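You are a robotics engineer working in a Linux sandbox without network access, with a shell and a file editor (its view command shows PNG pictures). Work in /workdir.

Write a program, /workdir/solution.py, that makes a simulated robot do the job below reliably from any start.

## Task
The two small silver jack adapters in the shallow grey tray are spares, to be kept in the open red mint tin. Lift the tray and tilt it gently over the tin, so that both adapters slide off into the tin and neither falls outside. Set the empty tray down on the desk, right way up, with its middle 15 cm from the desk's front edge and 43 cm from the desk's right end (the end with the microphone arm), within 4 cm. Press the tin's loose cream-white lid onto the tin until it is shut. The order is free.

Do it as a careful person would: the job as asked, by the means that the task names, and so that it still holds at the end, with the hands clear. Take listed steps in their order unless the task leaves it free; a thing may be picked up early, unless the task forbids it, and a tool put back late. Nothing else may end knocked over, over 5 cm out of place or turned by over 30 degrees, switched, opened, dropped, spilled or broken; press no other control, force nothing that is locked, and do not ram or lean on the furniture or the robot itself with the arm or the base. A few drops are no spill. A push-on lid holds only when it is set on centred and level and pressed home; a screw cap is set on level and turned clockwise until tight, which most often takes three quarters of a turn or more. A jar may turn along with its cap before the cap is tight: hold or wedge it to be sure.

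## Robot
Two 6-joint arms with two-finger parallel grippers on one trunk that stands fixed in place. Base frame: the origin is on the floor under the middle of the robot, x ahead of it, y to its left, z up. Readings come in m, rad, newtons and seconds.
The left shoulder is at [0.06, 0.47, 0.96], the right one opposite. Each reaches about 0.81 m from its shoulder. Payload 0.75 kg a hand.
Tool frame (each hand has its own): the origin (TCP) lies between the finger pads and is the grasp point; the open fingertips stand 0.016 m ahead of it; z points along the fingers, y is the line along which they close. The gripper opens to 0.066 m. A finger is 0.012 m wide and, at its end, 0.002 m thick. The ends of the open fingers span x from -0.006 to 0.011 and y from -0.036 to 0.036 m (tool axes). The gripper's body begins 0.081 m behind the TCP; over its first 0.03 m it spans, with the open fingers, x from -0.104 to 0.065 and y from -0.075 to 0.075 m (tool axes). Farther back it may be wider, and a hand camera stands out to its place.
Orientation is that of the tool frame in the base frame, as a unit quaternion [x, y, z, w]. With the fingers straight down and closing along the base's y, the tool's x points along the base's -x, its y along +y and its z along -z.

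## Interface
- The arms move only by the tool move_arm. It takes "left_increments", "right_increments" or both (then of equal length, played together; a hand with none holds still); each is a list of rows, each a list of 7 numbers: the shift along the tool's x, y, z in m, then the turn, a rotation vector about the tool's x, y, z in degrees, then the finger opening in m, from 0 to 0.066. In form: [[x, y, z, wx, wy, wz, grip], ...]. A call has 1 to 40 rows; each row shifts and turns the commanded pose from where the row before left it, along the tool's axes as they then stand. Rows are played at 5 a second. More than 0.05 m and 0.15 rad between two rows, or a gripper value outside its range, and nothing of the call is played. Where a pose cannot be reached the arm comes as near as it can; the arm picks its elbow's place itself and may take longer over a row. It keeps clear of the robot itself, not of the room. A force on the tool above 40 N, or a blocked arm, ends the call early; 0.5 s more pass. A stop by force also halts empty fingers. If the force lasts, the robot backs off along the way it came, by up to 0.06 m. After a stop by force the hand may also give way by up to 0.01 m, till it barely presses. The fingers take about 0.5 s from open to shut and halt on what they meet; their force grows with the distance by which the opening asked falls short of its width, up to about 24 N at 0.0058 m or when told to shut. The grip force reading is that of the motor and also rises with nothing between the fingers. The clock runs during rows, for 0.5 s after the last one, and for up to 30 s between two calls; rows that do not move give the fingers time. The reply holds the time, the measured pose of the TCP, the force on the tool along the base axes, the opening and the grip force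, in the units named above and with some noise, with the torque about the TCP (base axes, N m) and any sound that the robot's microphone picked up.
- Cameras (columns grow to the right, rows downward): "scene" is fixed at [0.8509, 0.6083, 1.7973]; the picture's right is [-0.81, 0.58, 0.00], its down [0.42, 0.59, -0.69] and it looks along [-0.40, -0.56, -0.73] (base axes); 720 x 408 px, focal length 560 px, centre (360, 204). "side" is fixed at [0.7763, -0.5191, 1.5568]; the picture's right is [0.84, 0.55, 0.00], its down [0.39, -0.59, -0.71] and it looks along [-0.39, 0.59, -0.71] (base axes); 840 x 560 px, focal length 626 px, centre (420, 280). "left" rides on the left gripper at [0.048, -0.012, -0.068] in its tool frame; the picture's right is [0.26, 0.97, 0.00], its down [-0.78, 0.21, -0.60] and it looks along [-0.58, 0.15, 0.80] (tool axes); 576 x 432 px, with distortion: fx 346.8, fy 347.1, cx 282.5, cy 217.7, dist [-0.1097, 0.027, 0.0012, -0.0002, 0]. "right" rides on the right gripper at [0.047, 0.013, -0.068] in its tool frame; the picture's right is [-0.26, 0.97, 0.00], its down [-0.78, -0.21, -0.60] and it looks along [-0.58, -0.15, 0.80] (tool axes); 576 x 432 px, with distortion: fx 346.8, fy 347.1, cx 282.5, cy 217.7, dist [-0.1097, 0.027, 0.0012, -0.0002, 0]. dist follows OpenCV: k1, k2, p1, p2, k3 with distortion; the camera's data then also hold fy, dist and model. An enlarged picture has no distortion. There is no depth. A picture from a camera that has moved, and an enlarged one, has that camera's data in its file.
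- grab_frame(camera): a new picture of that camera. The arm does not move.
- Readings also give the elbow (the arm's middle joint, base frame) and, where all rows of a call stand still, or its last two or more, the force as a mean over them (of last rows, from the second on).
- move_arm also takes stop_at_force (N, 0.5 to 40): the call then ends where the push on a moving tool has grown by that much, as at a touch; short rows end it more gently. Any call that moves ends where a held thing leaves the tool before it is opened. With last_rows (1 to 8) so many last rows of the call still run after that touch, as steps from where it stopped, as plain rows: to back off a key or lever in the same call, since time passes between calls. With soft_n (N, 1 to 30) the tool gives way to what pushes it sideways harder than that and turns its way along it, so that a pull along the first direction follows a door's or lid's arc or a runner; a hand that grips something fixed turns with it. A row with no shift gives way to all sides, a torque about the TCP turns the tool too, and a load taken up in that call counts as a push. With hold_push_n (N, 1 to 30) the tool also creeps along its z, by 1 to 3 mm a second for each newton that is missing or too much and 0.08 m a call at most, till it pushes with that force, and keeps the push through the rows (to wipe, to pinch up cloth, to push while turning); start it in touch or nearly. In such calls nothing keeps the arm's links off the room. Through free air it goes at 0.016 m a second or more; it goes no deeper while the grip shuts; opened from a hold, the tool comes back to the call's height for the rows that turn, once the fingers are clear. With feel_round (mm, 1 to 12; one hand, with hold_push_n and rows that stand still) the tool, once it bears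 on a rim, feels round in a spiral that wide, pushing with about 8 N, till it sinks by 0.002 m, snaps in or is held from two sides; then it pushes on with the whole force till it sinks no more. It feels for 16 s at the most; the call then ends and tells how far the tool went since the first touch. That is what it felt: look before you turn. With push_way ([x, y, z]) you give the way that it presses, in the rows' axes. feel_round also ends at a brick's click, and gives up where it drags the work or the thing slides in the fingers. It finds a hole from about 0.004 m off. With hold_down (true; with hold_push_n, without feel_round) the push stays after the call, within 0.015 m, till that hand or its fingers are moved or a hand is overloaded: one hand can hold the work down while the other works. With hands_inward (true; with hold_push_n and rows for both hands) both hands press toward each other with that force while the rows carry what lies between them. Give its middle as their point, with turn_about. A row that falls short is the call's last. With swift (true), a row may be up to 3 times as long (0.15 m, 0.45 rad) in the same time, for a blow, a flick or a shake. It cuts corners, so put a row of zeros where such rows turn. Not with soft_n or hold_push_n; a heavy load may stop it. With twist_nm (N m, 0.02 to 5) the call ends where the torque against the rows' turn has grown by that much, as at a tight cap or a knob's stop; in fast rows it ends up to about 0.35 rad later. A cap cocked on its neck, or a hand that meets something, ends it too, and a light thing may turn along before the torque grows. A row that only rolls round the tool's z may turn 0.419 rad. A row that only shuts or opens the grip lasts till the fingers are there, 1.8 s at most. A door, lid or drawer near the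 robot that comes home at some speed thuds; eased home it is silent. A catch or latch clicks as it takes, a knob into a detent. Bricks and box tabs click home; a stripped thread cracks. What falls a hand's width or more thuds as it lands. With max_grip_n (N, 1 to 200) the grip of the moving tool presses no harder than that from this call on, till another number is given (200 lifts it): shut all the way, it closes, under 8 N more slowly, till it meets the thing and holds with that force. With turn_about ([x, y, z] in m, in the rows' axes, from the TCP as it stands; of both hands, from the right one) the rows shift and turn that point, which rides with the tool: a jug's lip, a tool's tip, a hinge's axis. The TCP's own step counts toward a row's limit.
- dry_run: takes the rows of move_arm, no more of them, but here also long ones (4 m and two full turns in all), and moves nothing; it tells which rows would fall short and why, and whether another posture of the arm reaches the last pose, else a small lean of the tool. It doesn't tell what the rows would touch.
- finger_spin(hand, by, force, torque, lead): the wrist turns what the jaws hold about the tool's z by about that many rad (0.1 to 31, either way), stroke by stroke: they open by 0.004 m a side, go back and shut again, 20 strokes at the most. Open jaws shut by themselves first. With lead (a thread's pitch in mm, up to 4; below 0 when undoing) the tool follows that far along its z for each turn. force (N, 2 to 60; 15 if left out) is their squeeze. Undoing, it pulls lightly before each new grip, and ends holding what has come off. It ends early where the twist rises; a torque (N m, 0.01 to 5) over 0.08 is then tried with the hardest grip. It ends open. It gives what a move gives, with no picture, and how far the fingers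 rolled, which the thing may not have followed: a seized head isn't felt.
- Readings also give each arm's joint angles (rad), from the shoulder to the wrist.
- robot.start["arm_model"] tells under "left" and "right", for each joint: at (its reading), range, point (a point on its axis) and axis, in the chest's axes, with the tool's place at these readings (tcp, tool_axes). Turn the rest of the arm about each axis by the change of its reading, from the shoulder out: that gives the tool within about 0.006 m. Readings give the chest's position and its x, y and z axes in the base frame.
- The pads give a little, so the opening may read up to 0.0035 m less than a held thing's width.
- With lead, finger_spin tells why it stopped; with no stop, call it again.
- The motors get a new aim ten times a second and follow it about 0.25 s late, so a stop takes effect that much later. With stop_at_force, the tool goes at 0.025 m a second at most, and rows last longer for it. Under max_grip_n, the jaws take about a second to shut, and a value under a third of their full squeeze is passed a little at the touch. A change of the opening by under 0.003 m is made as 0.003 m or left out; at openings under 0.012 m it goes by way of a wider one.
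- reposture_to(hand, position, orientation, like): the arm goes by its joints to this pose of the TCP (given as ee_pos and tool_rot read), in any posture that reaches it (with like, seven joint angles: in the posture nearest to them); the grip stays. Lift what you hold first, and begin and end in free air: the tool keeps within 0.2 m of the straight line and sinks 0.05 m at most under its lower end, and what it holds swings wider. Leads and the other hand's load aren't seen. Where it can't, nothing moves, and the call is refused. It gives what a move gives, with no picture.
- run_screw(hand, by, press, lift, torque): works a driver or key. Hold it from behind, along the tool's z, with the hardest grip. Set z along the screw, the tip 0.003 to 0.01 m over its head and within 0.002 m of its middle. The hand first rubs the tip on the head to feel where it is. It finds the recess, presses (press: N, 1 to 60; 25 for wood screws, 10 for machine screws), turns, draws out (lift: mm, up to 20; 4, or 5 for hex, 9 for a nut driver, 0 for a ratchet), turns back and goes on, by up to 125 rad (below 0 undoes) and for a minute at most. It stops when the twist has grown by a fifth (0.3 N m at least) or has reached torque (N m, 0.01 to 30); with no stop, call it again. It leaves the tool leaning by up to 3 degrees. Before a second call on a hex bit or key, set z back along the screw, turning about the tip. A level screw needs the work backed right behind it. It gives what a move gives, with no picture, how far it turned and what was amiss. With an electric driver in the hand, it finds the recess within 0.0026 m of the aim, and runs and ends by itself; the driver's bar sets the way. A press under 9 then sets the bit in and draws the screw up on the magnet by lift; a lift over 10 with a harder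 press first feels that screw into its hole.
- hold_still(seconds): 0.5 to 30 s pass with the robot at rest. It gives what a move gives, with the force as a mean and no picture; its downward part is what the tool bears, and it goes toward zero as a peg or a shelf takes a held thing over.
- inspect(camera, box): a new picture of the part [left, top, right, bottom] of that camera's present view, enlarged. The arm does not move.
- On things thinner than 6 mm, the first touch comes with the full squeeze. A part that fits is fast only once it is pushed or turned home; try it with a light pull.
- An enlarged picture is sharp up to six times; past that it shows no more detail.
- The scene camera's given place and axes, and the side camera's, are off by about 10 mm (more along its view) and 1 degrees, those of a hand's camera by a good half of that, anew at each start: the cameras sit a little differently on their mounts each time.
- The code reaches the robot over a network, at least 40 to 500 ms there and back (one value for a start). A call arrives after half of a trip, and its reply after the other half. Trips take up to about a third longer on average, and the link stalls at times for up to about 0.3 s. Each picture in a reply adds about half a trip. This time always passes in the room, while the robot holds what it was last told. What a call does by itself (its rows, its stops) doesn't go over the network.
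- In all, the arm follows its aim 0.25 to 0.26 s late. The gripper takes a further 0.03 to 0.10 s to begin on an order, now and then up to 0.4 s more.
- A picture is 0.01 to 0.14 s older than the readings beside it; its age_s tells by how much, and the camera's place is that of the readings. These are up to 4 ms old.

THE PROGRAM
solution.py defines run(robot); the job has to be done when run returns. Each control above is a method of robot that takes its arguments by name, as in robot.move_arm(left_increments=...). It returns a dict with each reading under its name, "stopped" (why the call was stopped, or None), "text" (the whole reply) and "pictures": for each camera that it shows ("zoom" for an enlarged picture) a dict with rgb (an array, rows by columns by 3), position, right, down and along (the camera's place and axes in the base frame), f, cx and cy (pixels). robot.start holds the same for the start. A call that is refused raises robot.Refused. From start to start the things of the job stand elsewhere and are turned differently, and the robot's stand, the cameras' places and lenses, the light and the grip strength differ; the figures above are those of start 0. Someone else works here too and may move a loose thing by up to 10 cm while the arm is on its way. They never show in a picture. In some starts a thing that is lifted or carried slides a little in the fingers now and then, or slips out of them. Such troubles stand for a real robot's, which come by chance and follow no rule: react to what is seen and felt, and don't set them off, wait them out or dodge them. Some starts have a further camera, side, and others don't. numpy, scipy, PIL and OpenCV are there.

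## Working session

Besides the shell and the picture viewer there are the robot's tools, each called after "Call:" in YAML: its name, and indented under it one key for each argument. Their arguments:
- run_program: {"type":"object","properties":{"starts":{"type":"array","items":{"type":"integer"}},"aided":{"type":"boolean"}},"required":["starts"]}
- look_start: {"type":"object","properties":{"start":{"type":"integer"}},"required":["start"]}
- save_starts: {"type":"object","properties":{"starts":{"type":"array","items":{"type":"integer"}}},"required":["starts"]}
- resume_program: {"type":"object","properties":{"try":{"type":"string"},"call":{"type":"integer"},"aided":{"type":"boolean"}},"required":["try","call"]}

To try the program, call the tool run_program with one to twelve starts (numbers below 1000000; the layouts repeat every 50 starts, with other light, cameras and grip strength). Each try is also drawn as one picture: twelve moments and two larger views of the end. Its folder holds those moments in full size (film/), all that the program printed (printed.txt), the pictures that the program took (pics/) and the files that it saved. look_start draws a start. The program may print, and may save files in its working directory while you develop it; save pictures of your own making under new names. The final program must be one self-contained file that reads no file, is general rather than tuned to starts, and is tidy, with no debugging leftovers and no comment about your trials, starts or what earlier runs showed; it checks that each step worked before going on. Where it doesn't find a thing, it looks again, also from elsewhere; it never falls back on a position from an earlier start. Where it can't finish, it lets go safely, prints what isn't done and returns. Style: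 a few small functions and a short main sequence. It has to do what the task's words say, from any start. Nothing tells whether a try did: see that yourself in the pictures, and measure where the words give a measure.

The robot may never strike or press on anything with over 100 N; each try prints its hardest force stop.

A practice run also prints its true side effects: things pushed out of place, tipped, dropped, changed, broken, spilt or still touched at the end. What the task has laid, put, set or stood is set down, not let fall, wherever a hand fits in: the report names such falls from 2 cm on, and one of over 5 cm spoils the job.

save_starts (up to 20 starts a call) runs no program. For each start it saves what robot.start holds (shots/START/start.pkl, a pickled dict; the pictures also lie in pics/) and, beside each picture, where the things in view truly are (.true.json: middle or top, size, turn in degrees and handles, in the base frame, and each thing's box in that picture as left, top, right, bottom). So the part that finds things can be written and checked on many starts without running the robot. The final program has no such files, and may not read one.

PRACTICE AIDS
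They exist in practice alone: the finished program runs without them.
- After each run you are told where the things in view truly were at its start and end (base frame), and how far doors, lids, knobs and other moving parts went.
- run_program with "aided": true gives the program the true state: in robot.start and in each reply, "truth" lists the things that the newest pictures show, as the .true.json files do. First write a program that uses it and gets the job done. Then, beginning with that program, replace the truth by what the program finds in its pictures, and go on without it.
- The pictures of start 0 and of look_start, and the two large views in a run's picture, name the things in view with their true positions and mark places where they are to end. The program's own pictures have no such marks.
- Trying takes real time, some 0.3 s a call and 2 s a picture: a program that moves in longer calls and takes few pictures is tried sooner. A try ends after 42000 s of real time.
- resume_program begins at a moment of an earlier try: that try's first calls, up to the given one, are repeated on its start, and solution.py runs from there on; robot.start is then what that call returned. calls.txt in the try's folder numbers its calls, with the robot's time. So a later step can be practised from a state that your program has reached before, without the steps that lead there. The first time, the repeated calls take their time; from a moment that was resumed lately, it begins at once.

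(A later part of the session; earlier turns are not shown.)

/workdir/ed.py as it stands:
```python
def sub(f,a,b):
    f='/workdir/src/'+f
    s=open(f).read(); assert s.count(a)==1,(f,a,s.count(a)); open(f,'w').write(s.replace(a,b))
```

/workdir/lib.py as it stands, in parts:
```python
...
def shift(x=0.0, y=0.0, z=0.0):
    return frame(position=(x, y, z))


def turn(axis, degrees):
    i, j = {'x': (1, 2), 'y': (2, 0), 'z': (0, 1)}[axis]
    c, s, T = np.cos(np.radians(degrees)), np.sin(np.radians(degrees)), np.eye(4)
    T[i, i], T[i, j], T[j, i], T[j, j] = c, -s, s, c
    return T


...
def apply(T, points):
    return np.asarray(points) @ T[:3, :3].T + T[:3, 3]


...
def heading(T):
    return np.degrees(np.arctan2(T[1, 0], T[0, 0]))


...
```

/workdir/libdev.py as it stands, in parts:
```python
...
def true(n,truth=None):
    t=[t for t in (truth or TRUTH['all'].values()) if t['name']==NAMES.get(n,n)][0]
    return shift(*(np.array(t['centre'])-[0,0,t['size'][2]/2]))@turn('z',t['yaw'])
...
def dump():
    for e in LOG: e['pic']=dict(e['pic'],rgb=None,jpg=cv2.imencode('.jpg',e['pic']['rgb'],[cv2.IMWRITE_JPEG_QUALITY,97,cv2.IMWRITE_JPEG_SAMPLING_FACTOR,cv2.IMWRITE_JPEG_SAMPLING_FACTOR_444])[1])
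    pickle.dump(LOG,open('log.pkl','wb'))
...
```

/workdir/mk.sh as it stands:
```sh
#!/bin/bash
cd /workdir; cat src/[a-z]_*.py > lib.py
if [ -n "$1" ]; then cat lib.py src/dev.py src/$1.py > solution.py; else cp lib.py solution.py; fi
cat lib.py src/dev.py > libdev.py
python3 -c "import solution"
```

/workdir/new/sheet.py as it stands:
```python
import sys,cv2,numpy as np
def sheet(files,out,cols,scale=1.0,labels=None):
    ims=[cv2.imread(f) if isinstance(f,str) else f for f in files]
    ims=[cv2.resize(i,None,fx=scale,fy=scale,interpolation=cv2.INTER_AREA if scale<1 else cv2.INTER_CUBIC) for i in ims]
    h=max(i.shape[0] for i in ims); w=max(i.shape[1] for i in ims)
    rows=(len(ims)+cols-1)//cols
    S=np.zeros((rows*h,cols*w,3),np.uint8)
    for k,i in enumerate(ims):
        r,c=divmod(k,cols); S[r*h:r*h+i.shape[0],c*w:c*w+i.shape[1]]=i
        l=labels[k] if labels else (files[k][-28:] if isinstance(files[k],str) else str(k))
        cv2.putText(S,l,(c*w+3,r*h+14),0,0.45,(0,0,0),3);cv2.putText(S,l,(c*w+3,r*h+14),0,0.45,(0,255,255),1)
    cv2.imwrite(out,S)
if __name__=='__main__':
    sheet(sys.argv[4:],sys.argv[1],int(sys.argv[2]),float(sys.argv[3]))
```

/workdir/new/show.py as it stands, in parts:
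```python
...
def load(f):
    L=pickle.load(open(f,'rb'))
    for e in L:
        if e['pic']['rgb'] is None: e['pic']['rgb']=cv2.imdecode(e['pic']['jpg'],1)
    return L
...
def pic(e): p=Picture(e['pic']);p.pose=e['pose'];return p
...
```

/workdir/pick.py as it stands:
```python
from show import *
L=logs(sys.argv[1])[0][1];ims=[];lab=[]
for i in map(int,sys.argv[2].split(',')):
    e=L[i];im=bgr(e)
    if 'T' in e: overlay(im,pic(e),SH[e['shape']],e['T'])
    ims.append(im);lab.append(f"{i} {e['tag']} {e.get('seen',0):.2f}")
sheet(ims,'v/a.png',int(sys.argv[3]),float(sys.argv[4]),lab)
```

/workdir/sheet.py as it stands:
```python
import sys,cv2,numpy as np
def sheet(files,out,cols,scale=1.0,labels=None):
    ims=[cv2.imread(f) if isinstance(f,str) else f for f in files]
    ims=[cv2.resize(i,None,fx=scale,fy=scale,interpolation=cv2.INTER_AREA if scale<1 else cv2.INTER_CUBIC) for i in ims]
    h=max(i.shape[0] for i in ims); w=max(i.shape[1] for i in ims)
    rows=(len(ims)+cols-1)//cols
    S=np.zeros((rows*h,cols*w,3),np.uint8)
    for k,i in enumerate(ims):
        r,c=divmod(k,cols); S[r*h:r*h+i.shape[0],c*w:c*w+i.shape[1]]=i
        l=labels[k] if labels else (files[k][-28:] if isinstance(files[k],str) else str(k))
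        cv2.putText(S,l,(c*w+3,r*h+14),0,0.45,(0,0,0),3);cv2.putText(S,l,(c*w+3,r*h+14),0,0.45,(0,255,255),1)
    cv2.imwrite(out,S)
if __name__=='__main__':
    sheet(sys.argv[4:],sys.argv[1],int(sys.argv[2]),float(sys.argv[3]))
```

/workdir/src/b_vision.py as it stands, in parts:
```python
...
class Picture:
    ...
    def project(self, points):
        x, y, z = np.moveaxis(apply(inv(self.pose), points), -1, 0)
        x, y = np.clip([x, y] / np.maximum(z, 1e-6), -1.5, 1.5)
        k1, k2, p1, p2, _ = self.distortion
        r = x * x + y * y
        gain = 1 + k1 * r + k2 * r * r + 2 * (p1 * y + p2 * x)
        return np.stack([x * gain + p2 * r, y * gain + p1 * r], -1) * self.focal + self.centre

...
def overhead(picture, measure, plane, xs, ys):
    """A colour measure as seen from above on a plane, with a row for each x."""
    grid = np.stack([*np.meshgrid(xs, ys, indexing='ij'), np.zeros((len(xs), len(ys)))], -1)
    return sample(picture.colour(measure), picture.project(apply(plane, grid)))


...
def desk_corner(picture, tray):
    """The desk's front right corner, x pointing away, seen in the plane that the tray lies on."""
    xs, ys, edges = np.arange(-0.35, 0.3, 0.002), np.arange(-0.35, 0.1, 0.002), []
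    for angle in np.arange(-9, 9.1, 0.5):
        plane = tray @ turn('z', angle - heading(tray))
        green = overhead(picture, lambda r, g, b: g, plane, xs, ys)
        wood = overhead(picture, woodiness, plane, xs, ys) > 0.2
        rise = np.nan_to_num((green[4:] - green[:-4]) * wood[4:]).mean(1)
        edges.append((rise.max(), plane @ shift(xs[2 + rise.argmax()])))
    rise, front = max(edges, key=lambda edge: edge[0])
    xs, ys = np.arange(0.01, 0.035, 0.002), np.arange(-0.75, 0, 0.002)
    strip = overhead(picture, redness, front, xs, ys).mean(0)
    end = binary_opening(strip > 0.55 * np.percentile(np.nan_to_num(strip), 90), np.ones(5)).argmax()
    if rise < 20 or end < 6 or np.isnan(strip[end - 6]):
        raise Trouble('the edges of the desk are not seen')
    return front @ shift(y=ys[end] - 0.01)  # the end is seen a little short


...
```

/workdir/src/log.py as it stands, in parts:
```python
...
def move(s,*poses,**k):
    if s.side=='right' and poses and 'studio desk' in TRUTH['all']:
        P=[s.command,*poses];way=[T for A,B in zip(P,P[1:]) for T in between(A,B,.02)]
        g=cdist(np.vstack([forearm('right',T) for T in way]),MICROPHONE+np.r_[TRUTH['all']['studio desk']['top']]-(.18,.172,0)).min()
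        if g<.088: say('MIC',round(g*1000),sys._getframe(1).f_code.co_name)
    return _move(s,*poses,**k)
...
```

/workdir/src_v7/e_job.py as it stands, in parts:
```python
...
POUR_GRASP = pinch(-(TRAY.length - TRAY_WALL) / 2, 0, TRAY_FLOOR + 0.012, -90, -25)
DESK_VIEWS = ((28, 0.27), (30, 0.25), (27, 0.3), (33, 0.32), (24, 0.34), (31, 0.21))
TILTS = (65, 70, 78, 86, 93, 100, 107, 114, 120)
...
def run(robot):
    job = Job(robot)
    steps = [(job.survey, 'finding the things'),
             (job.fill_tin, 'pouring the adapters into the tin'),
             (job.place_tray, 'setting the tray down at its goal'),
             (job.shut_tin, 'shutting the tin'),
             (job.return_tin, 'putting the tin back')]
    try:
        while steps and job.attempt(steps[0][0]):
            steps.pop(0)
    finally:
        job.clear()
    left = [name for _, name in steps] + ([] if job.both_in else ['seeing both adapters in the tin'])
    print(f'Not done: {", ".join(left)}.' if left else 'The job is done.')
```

```bash
cd /workdir; cat brief.sh; grep -v POUR runs/047_start35/trace.txt | cut -c1-130 | head -90
```

```text
#!/bin/bash
# brief.sh run [from] [to] [pattern]
awk -v a=${2:-0} -v b=${3:-99999} '$1>=a && $1<=b' runs/$1/trace.txt | grep -E "${4:-took|TROUBLE|STOP|STEP|red_|rings|DESK|TRAY|MIC|LIDON|SOUND}" | cut -c1-140
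2 #0 cal 0.85
4 #1 cal 0.98
7 #2 search tray 0.67 530,-175,815/-1,2,92 G -23,2,15 E 30,5,15/2
12 #3 view_desk tray 0.74 514,-210,783/-0,4,90 G 11,1,-17 E 14,-30,-17/0
13 DESK (28, 0.27, 0.65) tray rel 162,548,-0/0,0,90 true 160,550
16 #5 examine tray 0.78 502,-179,793/-1,4,95 G -2,-1,-7 E 2,1,-7/5
17 #6 marks 7,-11
17 TRAY miss False true 160,550
22 #7 view_desk tray 0.72 465,-191,755/4,2,91 G 20,12,-45 E -35,-10,-45/1
23 DESK (30, 0.25, 0.65) tray rel -62,554,-0/0,0,90 true 160,550
26 #9 examine tray 0.69 501,-177,793/-1,4,95 G 3,2,-7 E 1,4,-7/5
27 #10 marks 8,-11
27 TRAY miss False true 160,550
32 #11 view_desk tray 0.73 530,-197,802/-2,2,90 G -8,-8,2 E 29,-17,2/-0
33 DESK (27, 0.3, 0.65) tray rel -62,576,0/0,0,90 true 160,550
36 #13 examine tray 0.70 502,-176,794/-1,4,95 G 0,-3,-6 E 2,4,-6/5
37 #14 marks 8,-12
37 TRAY miss False true 160,550
41 ANCHOR right 191,-430,1209 0,-1,0 move
43 #15 view_desk tray 0.37 552,-166,793/-1,-0,90 G -28,2,-7 E 52,14,-7/0
44 #16 view_desk tray 0.40 531,-180,810/-2,-0,90 G 29,-3,10 E 31,0,10/0
44 view_desk TROUBLE the tray is not seen standing near its place
48 #17 view_desk tray 0.73 531,-194,806/-2,2,90 G -13,-8,6 E 31,-13,6/-0
49 DESK (24, 0.34, 0.65) tray rel -62,558,0/0,0,90 true 160,550
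53 #19 search lid 0.86 501,108,785/-0,-0,91 G 17,-3,-15 E 1,8,-15/1
56 #20 search tin 0.37 745,37,801/-1,-3,-1 G -18,-2,1 E 331,-14,1/-86
57 #21 search tin 0.20 839,-48,764/1,1,100 G 19,0,-36 E 427,-99,-36/15
58 #22 search tin 0.21 711,-159,829/0,-3,-175 G -4,3,29 E 300,-211,29/-80
59 #23 search tin 0.36 748,37,800/-1,-5,-1 G 4,-13,0 E 333,-15,0/-86
62 #24 search tin 0.29 808,27,775/-0,0,-104 G 45,-9,-25 E 396,-26,-25/-9
63 #25 search tin 0.21 814,-57,780/-2,1,101 G 3,-3,-20 E 400,-109,-20/16
64 #26 search tin 0.22 709,42,771/0,1,169 G 51,-12,-29 E 297,-10,-29/84
65 #27 search tin 0.27 737,37,819/3,-1,166 G -7,-13,19 E 326,-13,19/81
68 #28 search tin 0.20 710,-162,827/-0,2,-173 G -5,-0,27 E 297,-214,27/-78
69 #29 search tin 0.21 650,33,787/1,-0,-180 G -5,0,-13 E 238,-18,-13/-85
70 #30 search tin 0.21 798,-170,800/1,-4,8 G 17,-14,0 E 383,-223,0/-77
71 #31 search tin 0.38 761,35,796/-2,-2,0 G 17,-15,-4 E 348,-16,-4/-85
74 #32 cal 0.87
76 #33 cal 0.98
79 #34 search tray 0.80 528,-174,815/-3,2,92 G -25,3,15 E 28,6,15/2
84 #35 view_desk tray 0.73 515,-209,785/-1,3,90 G 8,-2,-15 E 15,-29,-15/0
85 DESK (28, 0.27, 0.65) tray rel 162,548,0/0,0,90 true 160,550
88 #37 examine tray 0.73 502,-178,794/-1,4,95 G -3,-1,-6 E 1,2,-6/5
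89 #38 marks 4,-14
89 TRAY miss 25,246,0/0,0,30 true 160,550
94 #39 view_desk tray 0.71 467,-194,755/4,2,91 G 23,11,-45 E -32,-14,-45/1
95 DESK (30, 0.25, 0.65) tray rel -62,558,0/0,0,90 true 160,550
98 #41 examine tray 0.66 502,-176,794/-1,4,95 G 3,2,-6 E 1,4,-6/5
99 #42 marks 7,-11
99 TRAY miss 27,247,0/0,0,30 true 160,550
104 #43 view_desk tray 0.72 529,-197,801/-2,2,90 G -8,-9,1 E 29,-17,1/-0
105 DESK (27, 0.3, 0.65) tray rel -62,570,-0/0,0,90 true 160,550
108 #45 examine tray 0.66 502,-176,794/-1,4,95 G 3,-3,-6 E 2,4,-6/5
109 #46 marks 8,-11
109 TRAY miss 27,247,0/0,0,30 true 160,550
113 ANCHOR right 191,-434,1214 -0,1,-0 move
115 #47 view_desk tray 0.38 553,-167,794/-1,-0,90 G -27,-0,-6 E 52,13,-6/0
116 #48 view_desk tray 0.42 532,-181,811/-2,-0,90 G 31,-5,11 E 32,-1,11/0
116 view_desk TROUBLE the tray is not seen standing near its place
120 #49 view_desk tray 0.71 532,-193,806/-2,2,90 G -12,-8,6 E 31,-13,6/-0
121 DESK (24, 0.34, 0.65) tray rel 46,536,0/0,0,88 true 160,550
124 #51 examine tray 0.66 502,-176,794/-1,4,95 G 3,-3,-6 E 1,5,-6/5
125 #52 marks 8,-11
125 TRAY miss 27,247,0/0,0,30 true 160,550
130 #53 view_desk tray 0.25 634,-166,796/1,5,83 G -3,7,-4 E 134,15,-4/-7
131 #54 view_desk tray 0.05 475,-211,799/-0,-2,140 G -3,-5,-1 E -25,-31,-1/50
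132 #55 view_desk tray 0.02 473,-93,806/-0,0,50 G -2,-7,6 E -27,87,6/-40
133 #56 view_desk tray 0.19 520,-163,815/3,-0,91 G 18,13,15 E 20,17,15/1
133 view_desk TROUBLE the tray is not seen standing near its place
137 #57 view_desk tray 0.71 520,-210,787/-1,3,90 G 6,-5,-13 E 20,-30,-13/-0
138 DESK (28, 0.27, 0.55) tray rel -62,570,-0/0,0,90 true 160,550
142 #59 search lid 0.88 502,108,785/-0,-0,91 G 18,-3,-15 E 2,8,-15/1
145 #60 search tin 0.22 848,-41,757/1,1,100 G 22,10,-43 E 436,-92,-43/15
146 #61 search tin 0.32 675,-174,789/0,-1,176 G -31,-12,-11 E 263,-225,-11/-89
147 #62 search tin 0.20 772,-184,790/-0,-1,8 G -15,-28,-10 E 359,-236,-10/-77
148 #63 search tin 0.37 744,37,802/-1,-3,-1 G 0,-13,2 E 330,-14,1/-86
151 #64 search tin 0.28 803,27,777/0,-2,76 G 32,-3,-23 E 391,-26,-23/-9
152 #65 search tin 0.24 824,-54,772/-2,-3,107 G 2,6,-28 E 412,-108,-28/22
153 #66 search tin 0.24 653,35,784/-1,-3,165 G 2,-16,-16 E 243,-18,-16/80
154 #67 search tin 0.28 795,30,781/3,-1,76 G 51,-20,-19 E 384,-23,-19/-9
157 #68 search tin 0.19 760,-176,797/-1,2,-172 G 39,-11,-3 E 346,-229,-3/-77
158 #69 search tin 0.21 695,33,767/0,-1,-177 G 38,-0,-33 E 284,-19,-33/-82
159 #70 search tin 0.19 784,-169,805/-2,0,5 G 0,-13,5 E 372,-220,5/-80
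160 #71 search tin 0.34 753,35,798/-0,-3,2 G 10,-15,-2 E 339,-16,-2/-83
163 #72 cal 0.84
165 #73 cal 0.98
168 #74 search tray 0.79 529,-175,816/-3,2,92 G -27,2,16 E 29,5,16/2
173 #75 view_desk tray 0.74 515,-210,784/-1,3,90 G 10,-2,-16 E 14,-30,-16/0
174 DESK (28, 0.27, 0.65) tray rel 162,548,-0/0,0,90 true 160,550
177 #77 examine tray 0.71 502,-178,794/-1,4,95 G 0,-3,-6 E 2,3,-6/5
```

```bash
cd /workdir; python3 pick.py 047_start35 4,8,12,18,50,58 2 1.0
```

```text
(no output)
```

View /workdir/v/a.png

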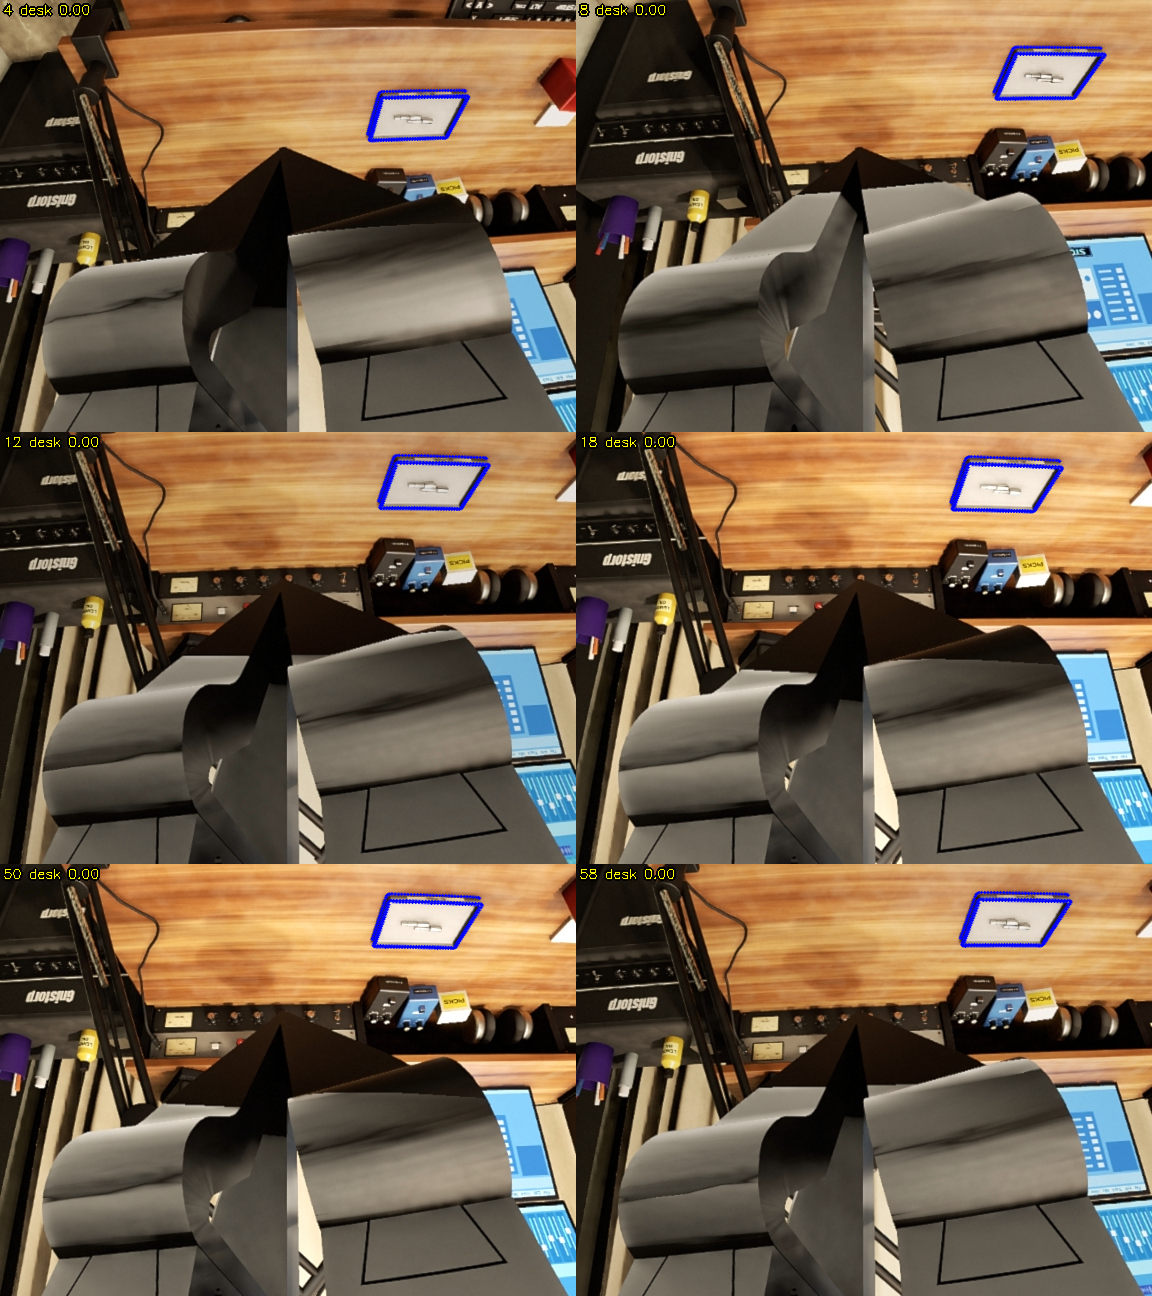

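```bash
cd /workdir; cat > t100.py <<'E'
from show import *
import os
out=[]
for d in sorted(glob.glob('runs/04[0-9]_start*'),reverse=True):
    if not os.path.exists(d+'/log.pkl'): continue
    L=pickle.load(open(d+'/log.pkl','rb'))
    for i,e in enumerate(L):
        if e['tag']=='desk' and 'studio desk' in e['truth']: out.append((d[5:],i,e))
pickle.dump(out,open('desks.pkl','wb'));print(len(out))
E
python3 t100.py; cat > t101.py <<'E'
from show import *
def edge(picture,tray):
    xs, ys, edges = np.arange(-0.35, 0.3, 0.002), np.arange(-0.35, 0.1, 0.002), []
    for angle in np.arange(-9, 9.1, 0.5):
        plane = tray @ turn('z', angle - heading(tray))
        green = overhead(picture, lambda r, g, b: g, plane, xs, ys)
        wood = overhead(picture, woodiness, plane, xs, ys) > 0.2
        rise = np.nan_to_num((green[4:] - green[:-4]) * wood[4:]).mean(1)
        lr = np.nan_to_num(np.log((green[4:]+10)/(green[:-4]+10)) * wood[4:]).mean(1)
        k=rise.argmax()
        edges.append((rise.max(), plane @ shift(xs[2 + k]),lr[k]))
    return max(edges, key=lambda edge: edge[0])
seen={}
for n,i,e in pickle.load(open('desks.pkl','rb')):
    st=n.split('start')[1]
    seen[st]=seen.get(st,0)+1
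    if seen[st]>(12 if st=='35' else 3): continue
    e['pic']['rgb']=cv2.imdecode(e['pic']['jpg'],1)
    p=pic(e);r,F,lr=edge(p,e['T'])
    tr=true('tray',e['truth'].values())[0,3]-e['truth']['studio desk']['top'][0]+.18
    d=(inv(F)@e['T'])[0,3]
    rows=p.project(apply(F,[(0,-.35,0),(0,0,0),(0,.1,0)]))[:,1]
    print(n[4:],i,'rise %.0f lr %.2f err %.0f'%(r,lr,(d-tr)*1000),rows.round(),'trayrow %.0f'%p.project(apply(e['T'],e['T'][:3,3]*0+ [0,0,0]))[1])
E
python3 t101.py | awk '{printf "%s | ", $0; if (NR%2==0) print ""}'
```

```text
99
start8 4 rise 112 lr 0.95 err -0 [40. 40. 43.] trayrow 144 | start8 8 rise 96 lr 0.91 err 2 [22. 23. 25.] trayrow 130 | 
start37 4 rise 104 lr 0.85 err 2 [30. 29. 32.] trayrow 124 | start37 8 rise 99 lr 0.81 err 2 [18. 18. 21.] trayrow 114 | 
start35 4 rise 105 lr 0.97 err 2 [33. 25. 26.] trayrow 113 | start35 8 rise 23 lr 0.13 err -222 [102.  97.  97.] trayrow 71 | 
start35 12 rise 22 lr 0.13 err -222 [79. 75. 76.] trayrow 49 | start35 18 rise 25 lr 0.13 err -222 [77. 77. 78.] trayrow 51 | 
start35 36 rise 122 lr 0.96 err 2 [37. 32. 33.] trayrow 119 | start35 40 rise 25 lr 0.13 err -222 [105. 103. 103.] trayrow 77 | 
start35 44 rise 28 lr 0.14 err -222 [79. 79. 80.] trayrow 53 | start35 50 rise 26 lr 0.13 err -222 [82. 82. 83.] trayrow 56 | 
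start35 58 rise 25 lr 0.15 err -222 [85. 80. 80.] trayrow 54 | start35 76 rise 105 lr 0.96 err 2 [36. 31. 33.] trayrow 119 | 
start35 80 rise 24 lr 0.14 err -28 [11.  6.  7.] trayrow 79 | start35 84 rise 111 lr 0.97 err 2 [54. 46. 47.] trayrow 133 | 
start28 4 rise 115 lr 1.01 err 2 [34. 23. 23.] trayrow 112 | start28 8 rise 87 lr 0.82 err -2 [9. 4. 5.] trayrow 93 | 
start20 4 rise 103 lr 0.87 err -0 [27. 34. 39.] trayrow 134 | start20 8 rise 102 lr 0.89 err -0 [23. 31. 36.] trayrow 131 | 
start18 4 rise 103 lr 0.71 err -2 [39. 46. 50.] trayrow 131 | start18 8 rise 102 lr 0.70 err -2 [28. 34. 39.] trayrow 121 | 
start1 4 rise 102 lr 0.99 err 2 [36. 40. 44.] trayrow 127 | start1 8 rise 94 lr 0.97 err 2 [22. 29. 33.] trayrow 117 | 
start4 4 rise 74 lr 0.63 err 2 [ 4. 17. 23.] trayrow 121 | start4 8 rise 102 lr 0.82 err 2 [23. 38. 44.] trayrow 139 | 
start30 4 rise 95 lr 0.84 err 2 [33. 52. 59.] trayrow 152 | start30 8 rise 108 lr 0.90 err 2 [30. 51. 59.] trayrow 150 | 
start27 4 rise 111 lr 1.00 err 2 [43. 36. 36.] trayrow 138 | start27 8 rise 101 lr 0.89 err 2 [13.  4.  3.] trayrow 111 | 
start26 4 rise 104 lr 0.96 err 2 [24. 49. 57.] trayrow 141 | start26 8 rise 100 lr 0.97 err 2 [24. 50. 59.] trayrow 142 | 
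start24 4 rise 128 lr 0.91 err 2 [37. 28. 29.] trayrow 125 | start24 8 rise 119 lr 0.75 err -2 [9. 5. 6.] trayrow 101 | 
start23 4 rise 84 lr 0.88 err -0 [26. 26. 28.] trayrow 121 | start23 8 rise 81 lr 0.83 err -2 [16. 19. 22.] trayrow 114 | 
start22 7 rise 89 lr 0.87 err 4 [32. 64. 74.] trayrow 164 | start22 14 rise 84 lr 0.84 err 2 [ 3. 23. 33.] trayrow 131 | 
start22 27 rise 91 lr 0.90 err 4 [37. 67. 76.] trayrow 167 | start11 4 rise 87 lr 0.95 err 2 [42. 37. 38.] trayrow 138 | 
start11 8 rise 95 lr 0.92 err 2 [10.  7.  8.] trayrow 112 | start4 4 rise 90 lr 0.75 err 2 [11. 23. 29.] trayrow 127 | 
start26 4 rise 112 lr 1.00 err 2 [28. 52. 61.] trayrow 144 | start24 4 rise 124 lr 0.87 err -0 [49. 38. 38.] trayrow 133 | 
start23 4 rise 83 lr 0.85 err -2 [34. 33. 35.] trayrow 126 | start21 4 rise 101 lr 0.95 err 2 [47. 65. 72.] trayrow 155 | 
start21 9 rise 110 lr 0.94 err 2 [34. 54. 61.] trayrow 144 | start17 4 rise 121 lr 1.01 err 2 [42. 38. 40.] trayrow 134 | 
start17 8 rise 120 lr 1.00 err 2 [35. 33. 35.] trayrow 129 | start14 4 rise 102 lr 0.92 err 2 [38. 52. 58.] trayrow 146 | 
start14 8 rise 116 lr 0.95 err 2 [46. 58. 64.] trayrow 152 | start21 6 rise 99 lr 1.00 err 20 [54. 71. 77.] trayrow 155 | 
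start19 4 rise 63 lr 0.62 err -0 [48. 54. 59.] trayrow 149 | start19 11 rise 50 lr 0.52 err -0 [46. 52. 57.] trayrow 147 | 
start19 16 rise 65 lr 0.73 err 3 [44. 39. 41.] trayrow 134 | start17 4 rise 119 lr 1.00 err 2 [49. 44. 46.] trayrow 140 | 
start16 4 rise 99 lr 0.80 err 2 [51. 53. 56.] trayrow 155 | start16 11 rise 99 lr 0.80 err 2 [59. 62. 66.] trayrow 163 | 
start16 20 rise 82 lr 0.69 err 4 [57. 49. 50.] trayrow 142 | start14 4 rise 105 lr 0.94 err 2 [44. 57. 63.] trayrow 151 | 
start11 4 rise 96 lr 0.95 err 2 [54. 49. 51.] trayrow 150 | start10 4 rise 95 lr 0.82 err -0 [52. 70. 77.] trayrow 170 | 
start10 11 rise 100 lr 0.83 err -0 [58. 74. 81.] trayrow 173 | start10 16 rise 85 lr 0.84 err 2 [59. 66. 72.] trayrow 162 | 
start8 28 rise 95 lr 0.95 err 4 [52. 46. 48.] trayrow 153 | 
```

```bash
cd /workdir; cat > e1.py <<'E'
from ed import sub
sub('b_vision.py','xs, ys, edges = np.arange(-0.35, 0.3, 0.002), np.arange(-0.35, 0.1, 0.002), []','xs, ys, edges = np.arange(-0.35, -0.04, 0.002), np.arange(-0.35, 0.1, 0.002), []')
sub('b_vision.py','green = overhead(picture, lambda r, g, b: g, plane, xs, ys)','green = overhead(picture, lambda r, g, b: np.log(g + 10), plane, xs, ys)')
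sub('b_vision.py','if rise < 20 or end','if rise < 0.33 or end')
sub('e_job.py','DESK_VIEWS = ((28, 0.27), (30, 0.25), (27, 0.3), (33, 0.32), (24, 0.34), (31, 0.21))','DESK_VIEWS = ((28, 0.27), (28, 0.25), (26, 0.3), (31, 0.32), (23, 0.34), (30, 0.21))')
E
python3 e1.py; ./mk.sh log; cat > t102.py <<'E'
from show import *
errs=[]
for n,i,e in pickle.load(open('desks.pkl','rb')):
    e['pic']['rgb']=cv2.imdecode(e['pic']['jpg'],1)
    p=pic(e)
    tr=true('tray',e['truth'].values())[:2,3]-e['truth']['studio desk']['top'][:2]+[.18,.72]
    try: d=((inv(desk_corner(p,e['T']))@e['T'])[:2,3]-tr)*1000
    except Trouble: print(n,i,'none');continue
    errs.append(d)
    if norm(d)>16: print(n,i,d.round())
print(np.median(errs,0),np.std(errs,0))
E
python3 t102.py; for s in 37 28; do echo == $s; grep -E "tin [01]\.|TROUBLE|took|STEP" runs/047_start$s/trace.txt | cut -c1-120 | awk '{print}' | head -24; done
```

```text
047_start35 8 none
047_start35 12 none
047_start35 18 none
047_start35 40 none
047_start35 44 none
047_start35 50 none
047_start35 58 none
047_start35 80 none
045_start23 8 [-12. -30.]
045_start23 12 [-12. -24.]
044_start21 6 [20. 92.]
044_start14 60 [11. 51.]
044_start14 90 [10. 55.]
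[ 2. -4.] [ 3.4584 13.8273]
== 37
29 #10 search tin 0.89 530,83,793/-1,1,91 G -3,-1,-7 E 9,-20,-7/-2
32 ==== STEP survey True [('tin', '521,104,800', -87), ('lid', '450,200,800', -90)]
53 took tray right lean 20 to 439,-204,800/0,0,65
72 #18 examine tin 0.89 526,95,798/1,-1,-89 G -13,9,-2 E 4,-8,-2/-2
74 #19 take tin 0.12 545,85,800/1,-1,-89 G 19,-11,2 E 76,-13,0/-1
74 take TROUBLE the tin is not seen where it should be
84 #22 examine tin 0.85 472,90,797/1,-1,-90 G -6,7,-3 E 3,-7,-3/-2
87 #23 examine tin 0.90 472,88,798/1,-1,-90 G -12,10,-2 E 3,-10,-2/-2
89 #24 take tin 0.80 469,90,798/0,-1,-90 G -3,2,0 E 1,-7,-2/-2
96 took tin left lean 20 to 430,-0,800/0,0,-95
113 #25 examine tin 0.95 433,-4,799/-1,1,85 G -12,14,-1 E 1,-10,-1/-3
117 #26 pour tin 0.98 434,-1,786/2,2,88 G 5,4,-14 E 3,-6,-14/0
132 took tray right lean 25 to 477,-8,947/-65,0,85
135 #29 watch_tin tin 0.95 433,-7,798/-1,1,85 G -3,12,-2 E 0,-13,-2/-3
147 #30 watch_tin tin 0.98 433,-7,798/-1,1,85 G -3,13,-2 E 1,-12,-2/-3
153 #32 watch_tin tin 0.98 433,-7,798/1,-1,-95 G -6,13,-2 E 1,-12,-2/-3
159 #34 watch_tin tin 0.95 433,-7,798/-1,1,85 G -3,12,-2 E 1,-13,-2/-3
165 #36 watch_tin tin 0.94 434,-7,797/-1,1,85 G -6,12,-3 E 1,-13,-3/-3
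171 #38 watch_tin tin 0.76 433,-6,798/-1,0,85 G -0,10,-2 E 1,-12,-2/-3
177 #40 watch_tin tin 0.95 436,-6,799/-2,0,85 G -10,13,-1 E 3,-12,-1/-3
183 #42 watch_tin tin 0.95 436,-6,799/-1,-0,85 G -10,14,-1 E 3,-12,-1/-3
189 #44 watch_tin tin 0.97 436,-6,799/-1,0,85 G -10,13,-1 E 3,-12,-1/-3
195 #46 watch_tin tin 0.96 435,-6,798/-1,0,85 G -7,14,-2 E 4,-12,-2/-2
201 #48 watch_tin tin 0.96 435,-5,798/1,0,-95 G -10,14,-2 E 4,-12,-2/-2
== 28
29 #10 search tin 0.86 584,136,766/1,-3,173 G 35,4,-34 E -9,17,-34/1
32 ==== STEP survey True [('tin', '595,120,800', -8), ('lid', '500,150,800', -90)]
54 took tray right lean 20 to 494,-255,800/0,0,65
74 #18 examine tin 0.86 597,121,791/2,-2,175 G -5,-0,-9 E 4,3,-9/3
76 #19 take tin 0.14 615,110,799/-2,2,-5 G 18,-11,8 E -45,-39,-1/3
76 take TROUBLE the tin is not seen where it should be
86 #22 examine tin 0.72 665,154,786/3,1,173 G 5,-7,-14 E 2,4,-14/1
89 #23 examine tin 0.79 662,151,793/4,-1,174 G -6,1,-7 E 1,3,-7/2
91 #24 take tin 0.75 664,158,794/-3,2,-5 G 2,7,1 E 4,8,-6/3
95 took tin left lean 40 to 430,-0,800/0,0,-95
112 #25 examine tin 0.97 426,1,792/3,2,87 G -7,7,-8 E 3,3,-9/3
116 #26 pour tin 0.98 431,-7,788/-1,3,87 G 3,-1,-12 E 5,-4,-12/3
131 took tray right lean 25 to 470,-1,947/-65,0,87
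134 #29 watch_tin tin 0.99 426,-9,795/3,3,86 G -6,8,-5 E 3,-6,-5/2
146 #30 watch_tin tin 0.94 426,-9,795/2,3,86 G -6,8,-5 E 3,-6,-5/2
152 #32 watch_tin tin 0.91 426,-9,795/2,3,86 G -6,8,-5 E 2,-6,-5/2
159 #34 watch_tin tin 0.89 426,-9,795/3,3,86 G -6,7,-5 E 3,-7,-5/2
165 #36 watch_tin tin 0.89 427,-10,795/2,3,86 G -6,7,-5 E 3,-7,-6/2
171 #38 watch_tin tin 0.84 427,-11,793/-1,-4,-95 G -5,6,-7 E 3,-8,-7/1
177 #40 watch_tin tin 0.88 431,4,786/2,2,87 G 2,-3,-14 E 8,6,-14/3
183 #42 watch_tin tin 0.93 431,4,786/3,2,88 G 2,-3,-14 E 8,6,-14/4
189 #44 watch_tin tin 0.93 431,4,786/3,1,87 G 2,-3,-14 E 8,6,-14/3
195 #46 watch_tin tin 0.94 431,8,786/3,2,84 G 2,-3,-14 E 9,6,-14/3
201 #48 watch_tin tin 0.94 432,8,786/-3,-1,-96 G 2,-6,-14 E 9,6,-14/3
```

```bash
cd /workdir; cat > e1.py <<'E'
from ed import sub
sub('e_job.py','''    left = [name for _, name in steps] + ([] if job.both_in else ['seeing both adapters in the tin'])
    print(f'Not done: {", ".join(left)}.' if left else 'The job is done.')
''','''    if steps:
        print(f'Not done: {", ".join(name for _, name in steps)}.')
    elif job.both_in:
        print('The job is done.')
    else:
        print('All steps are done, but the adapters could not both be made out in the tin.')
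''')
E
python3 e1.py; ./mk.sh log
```

```text
(no output)
```

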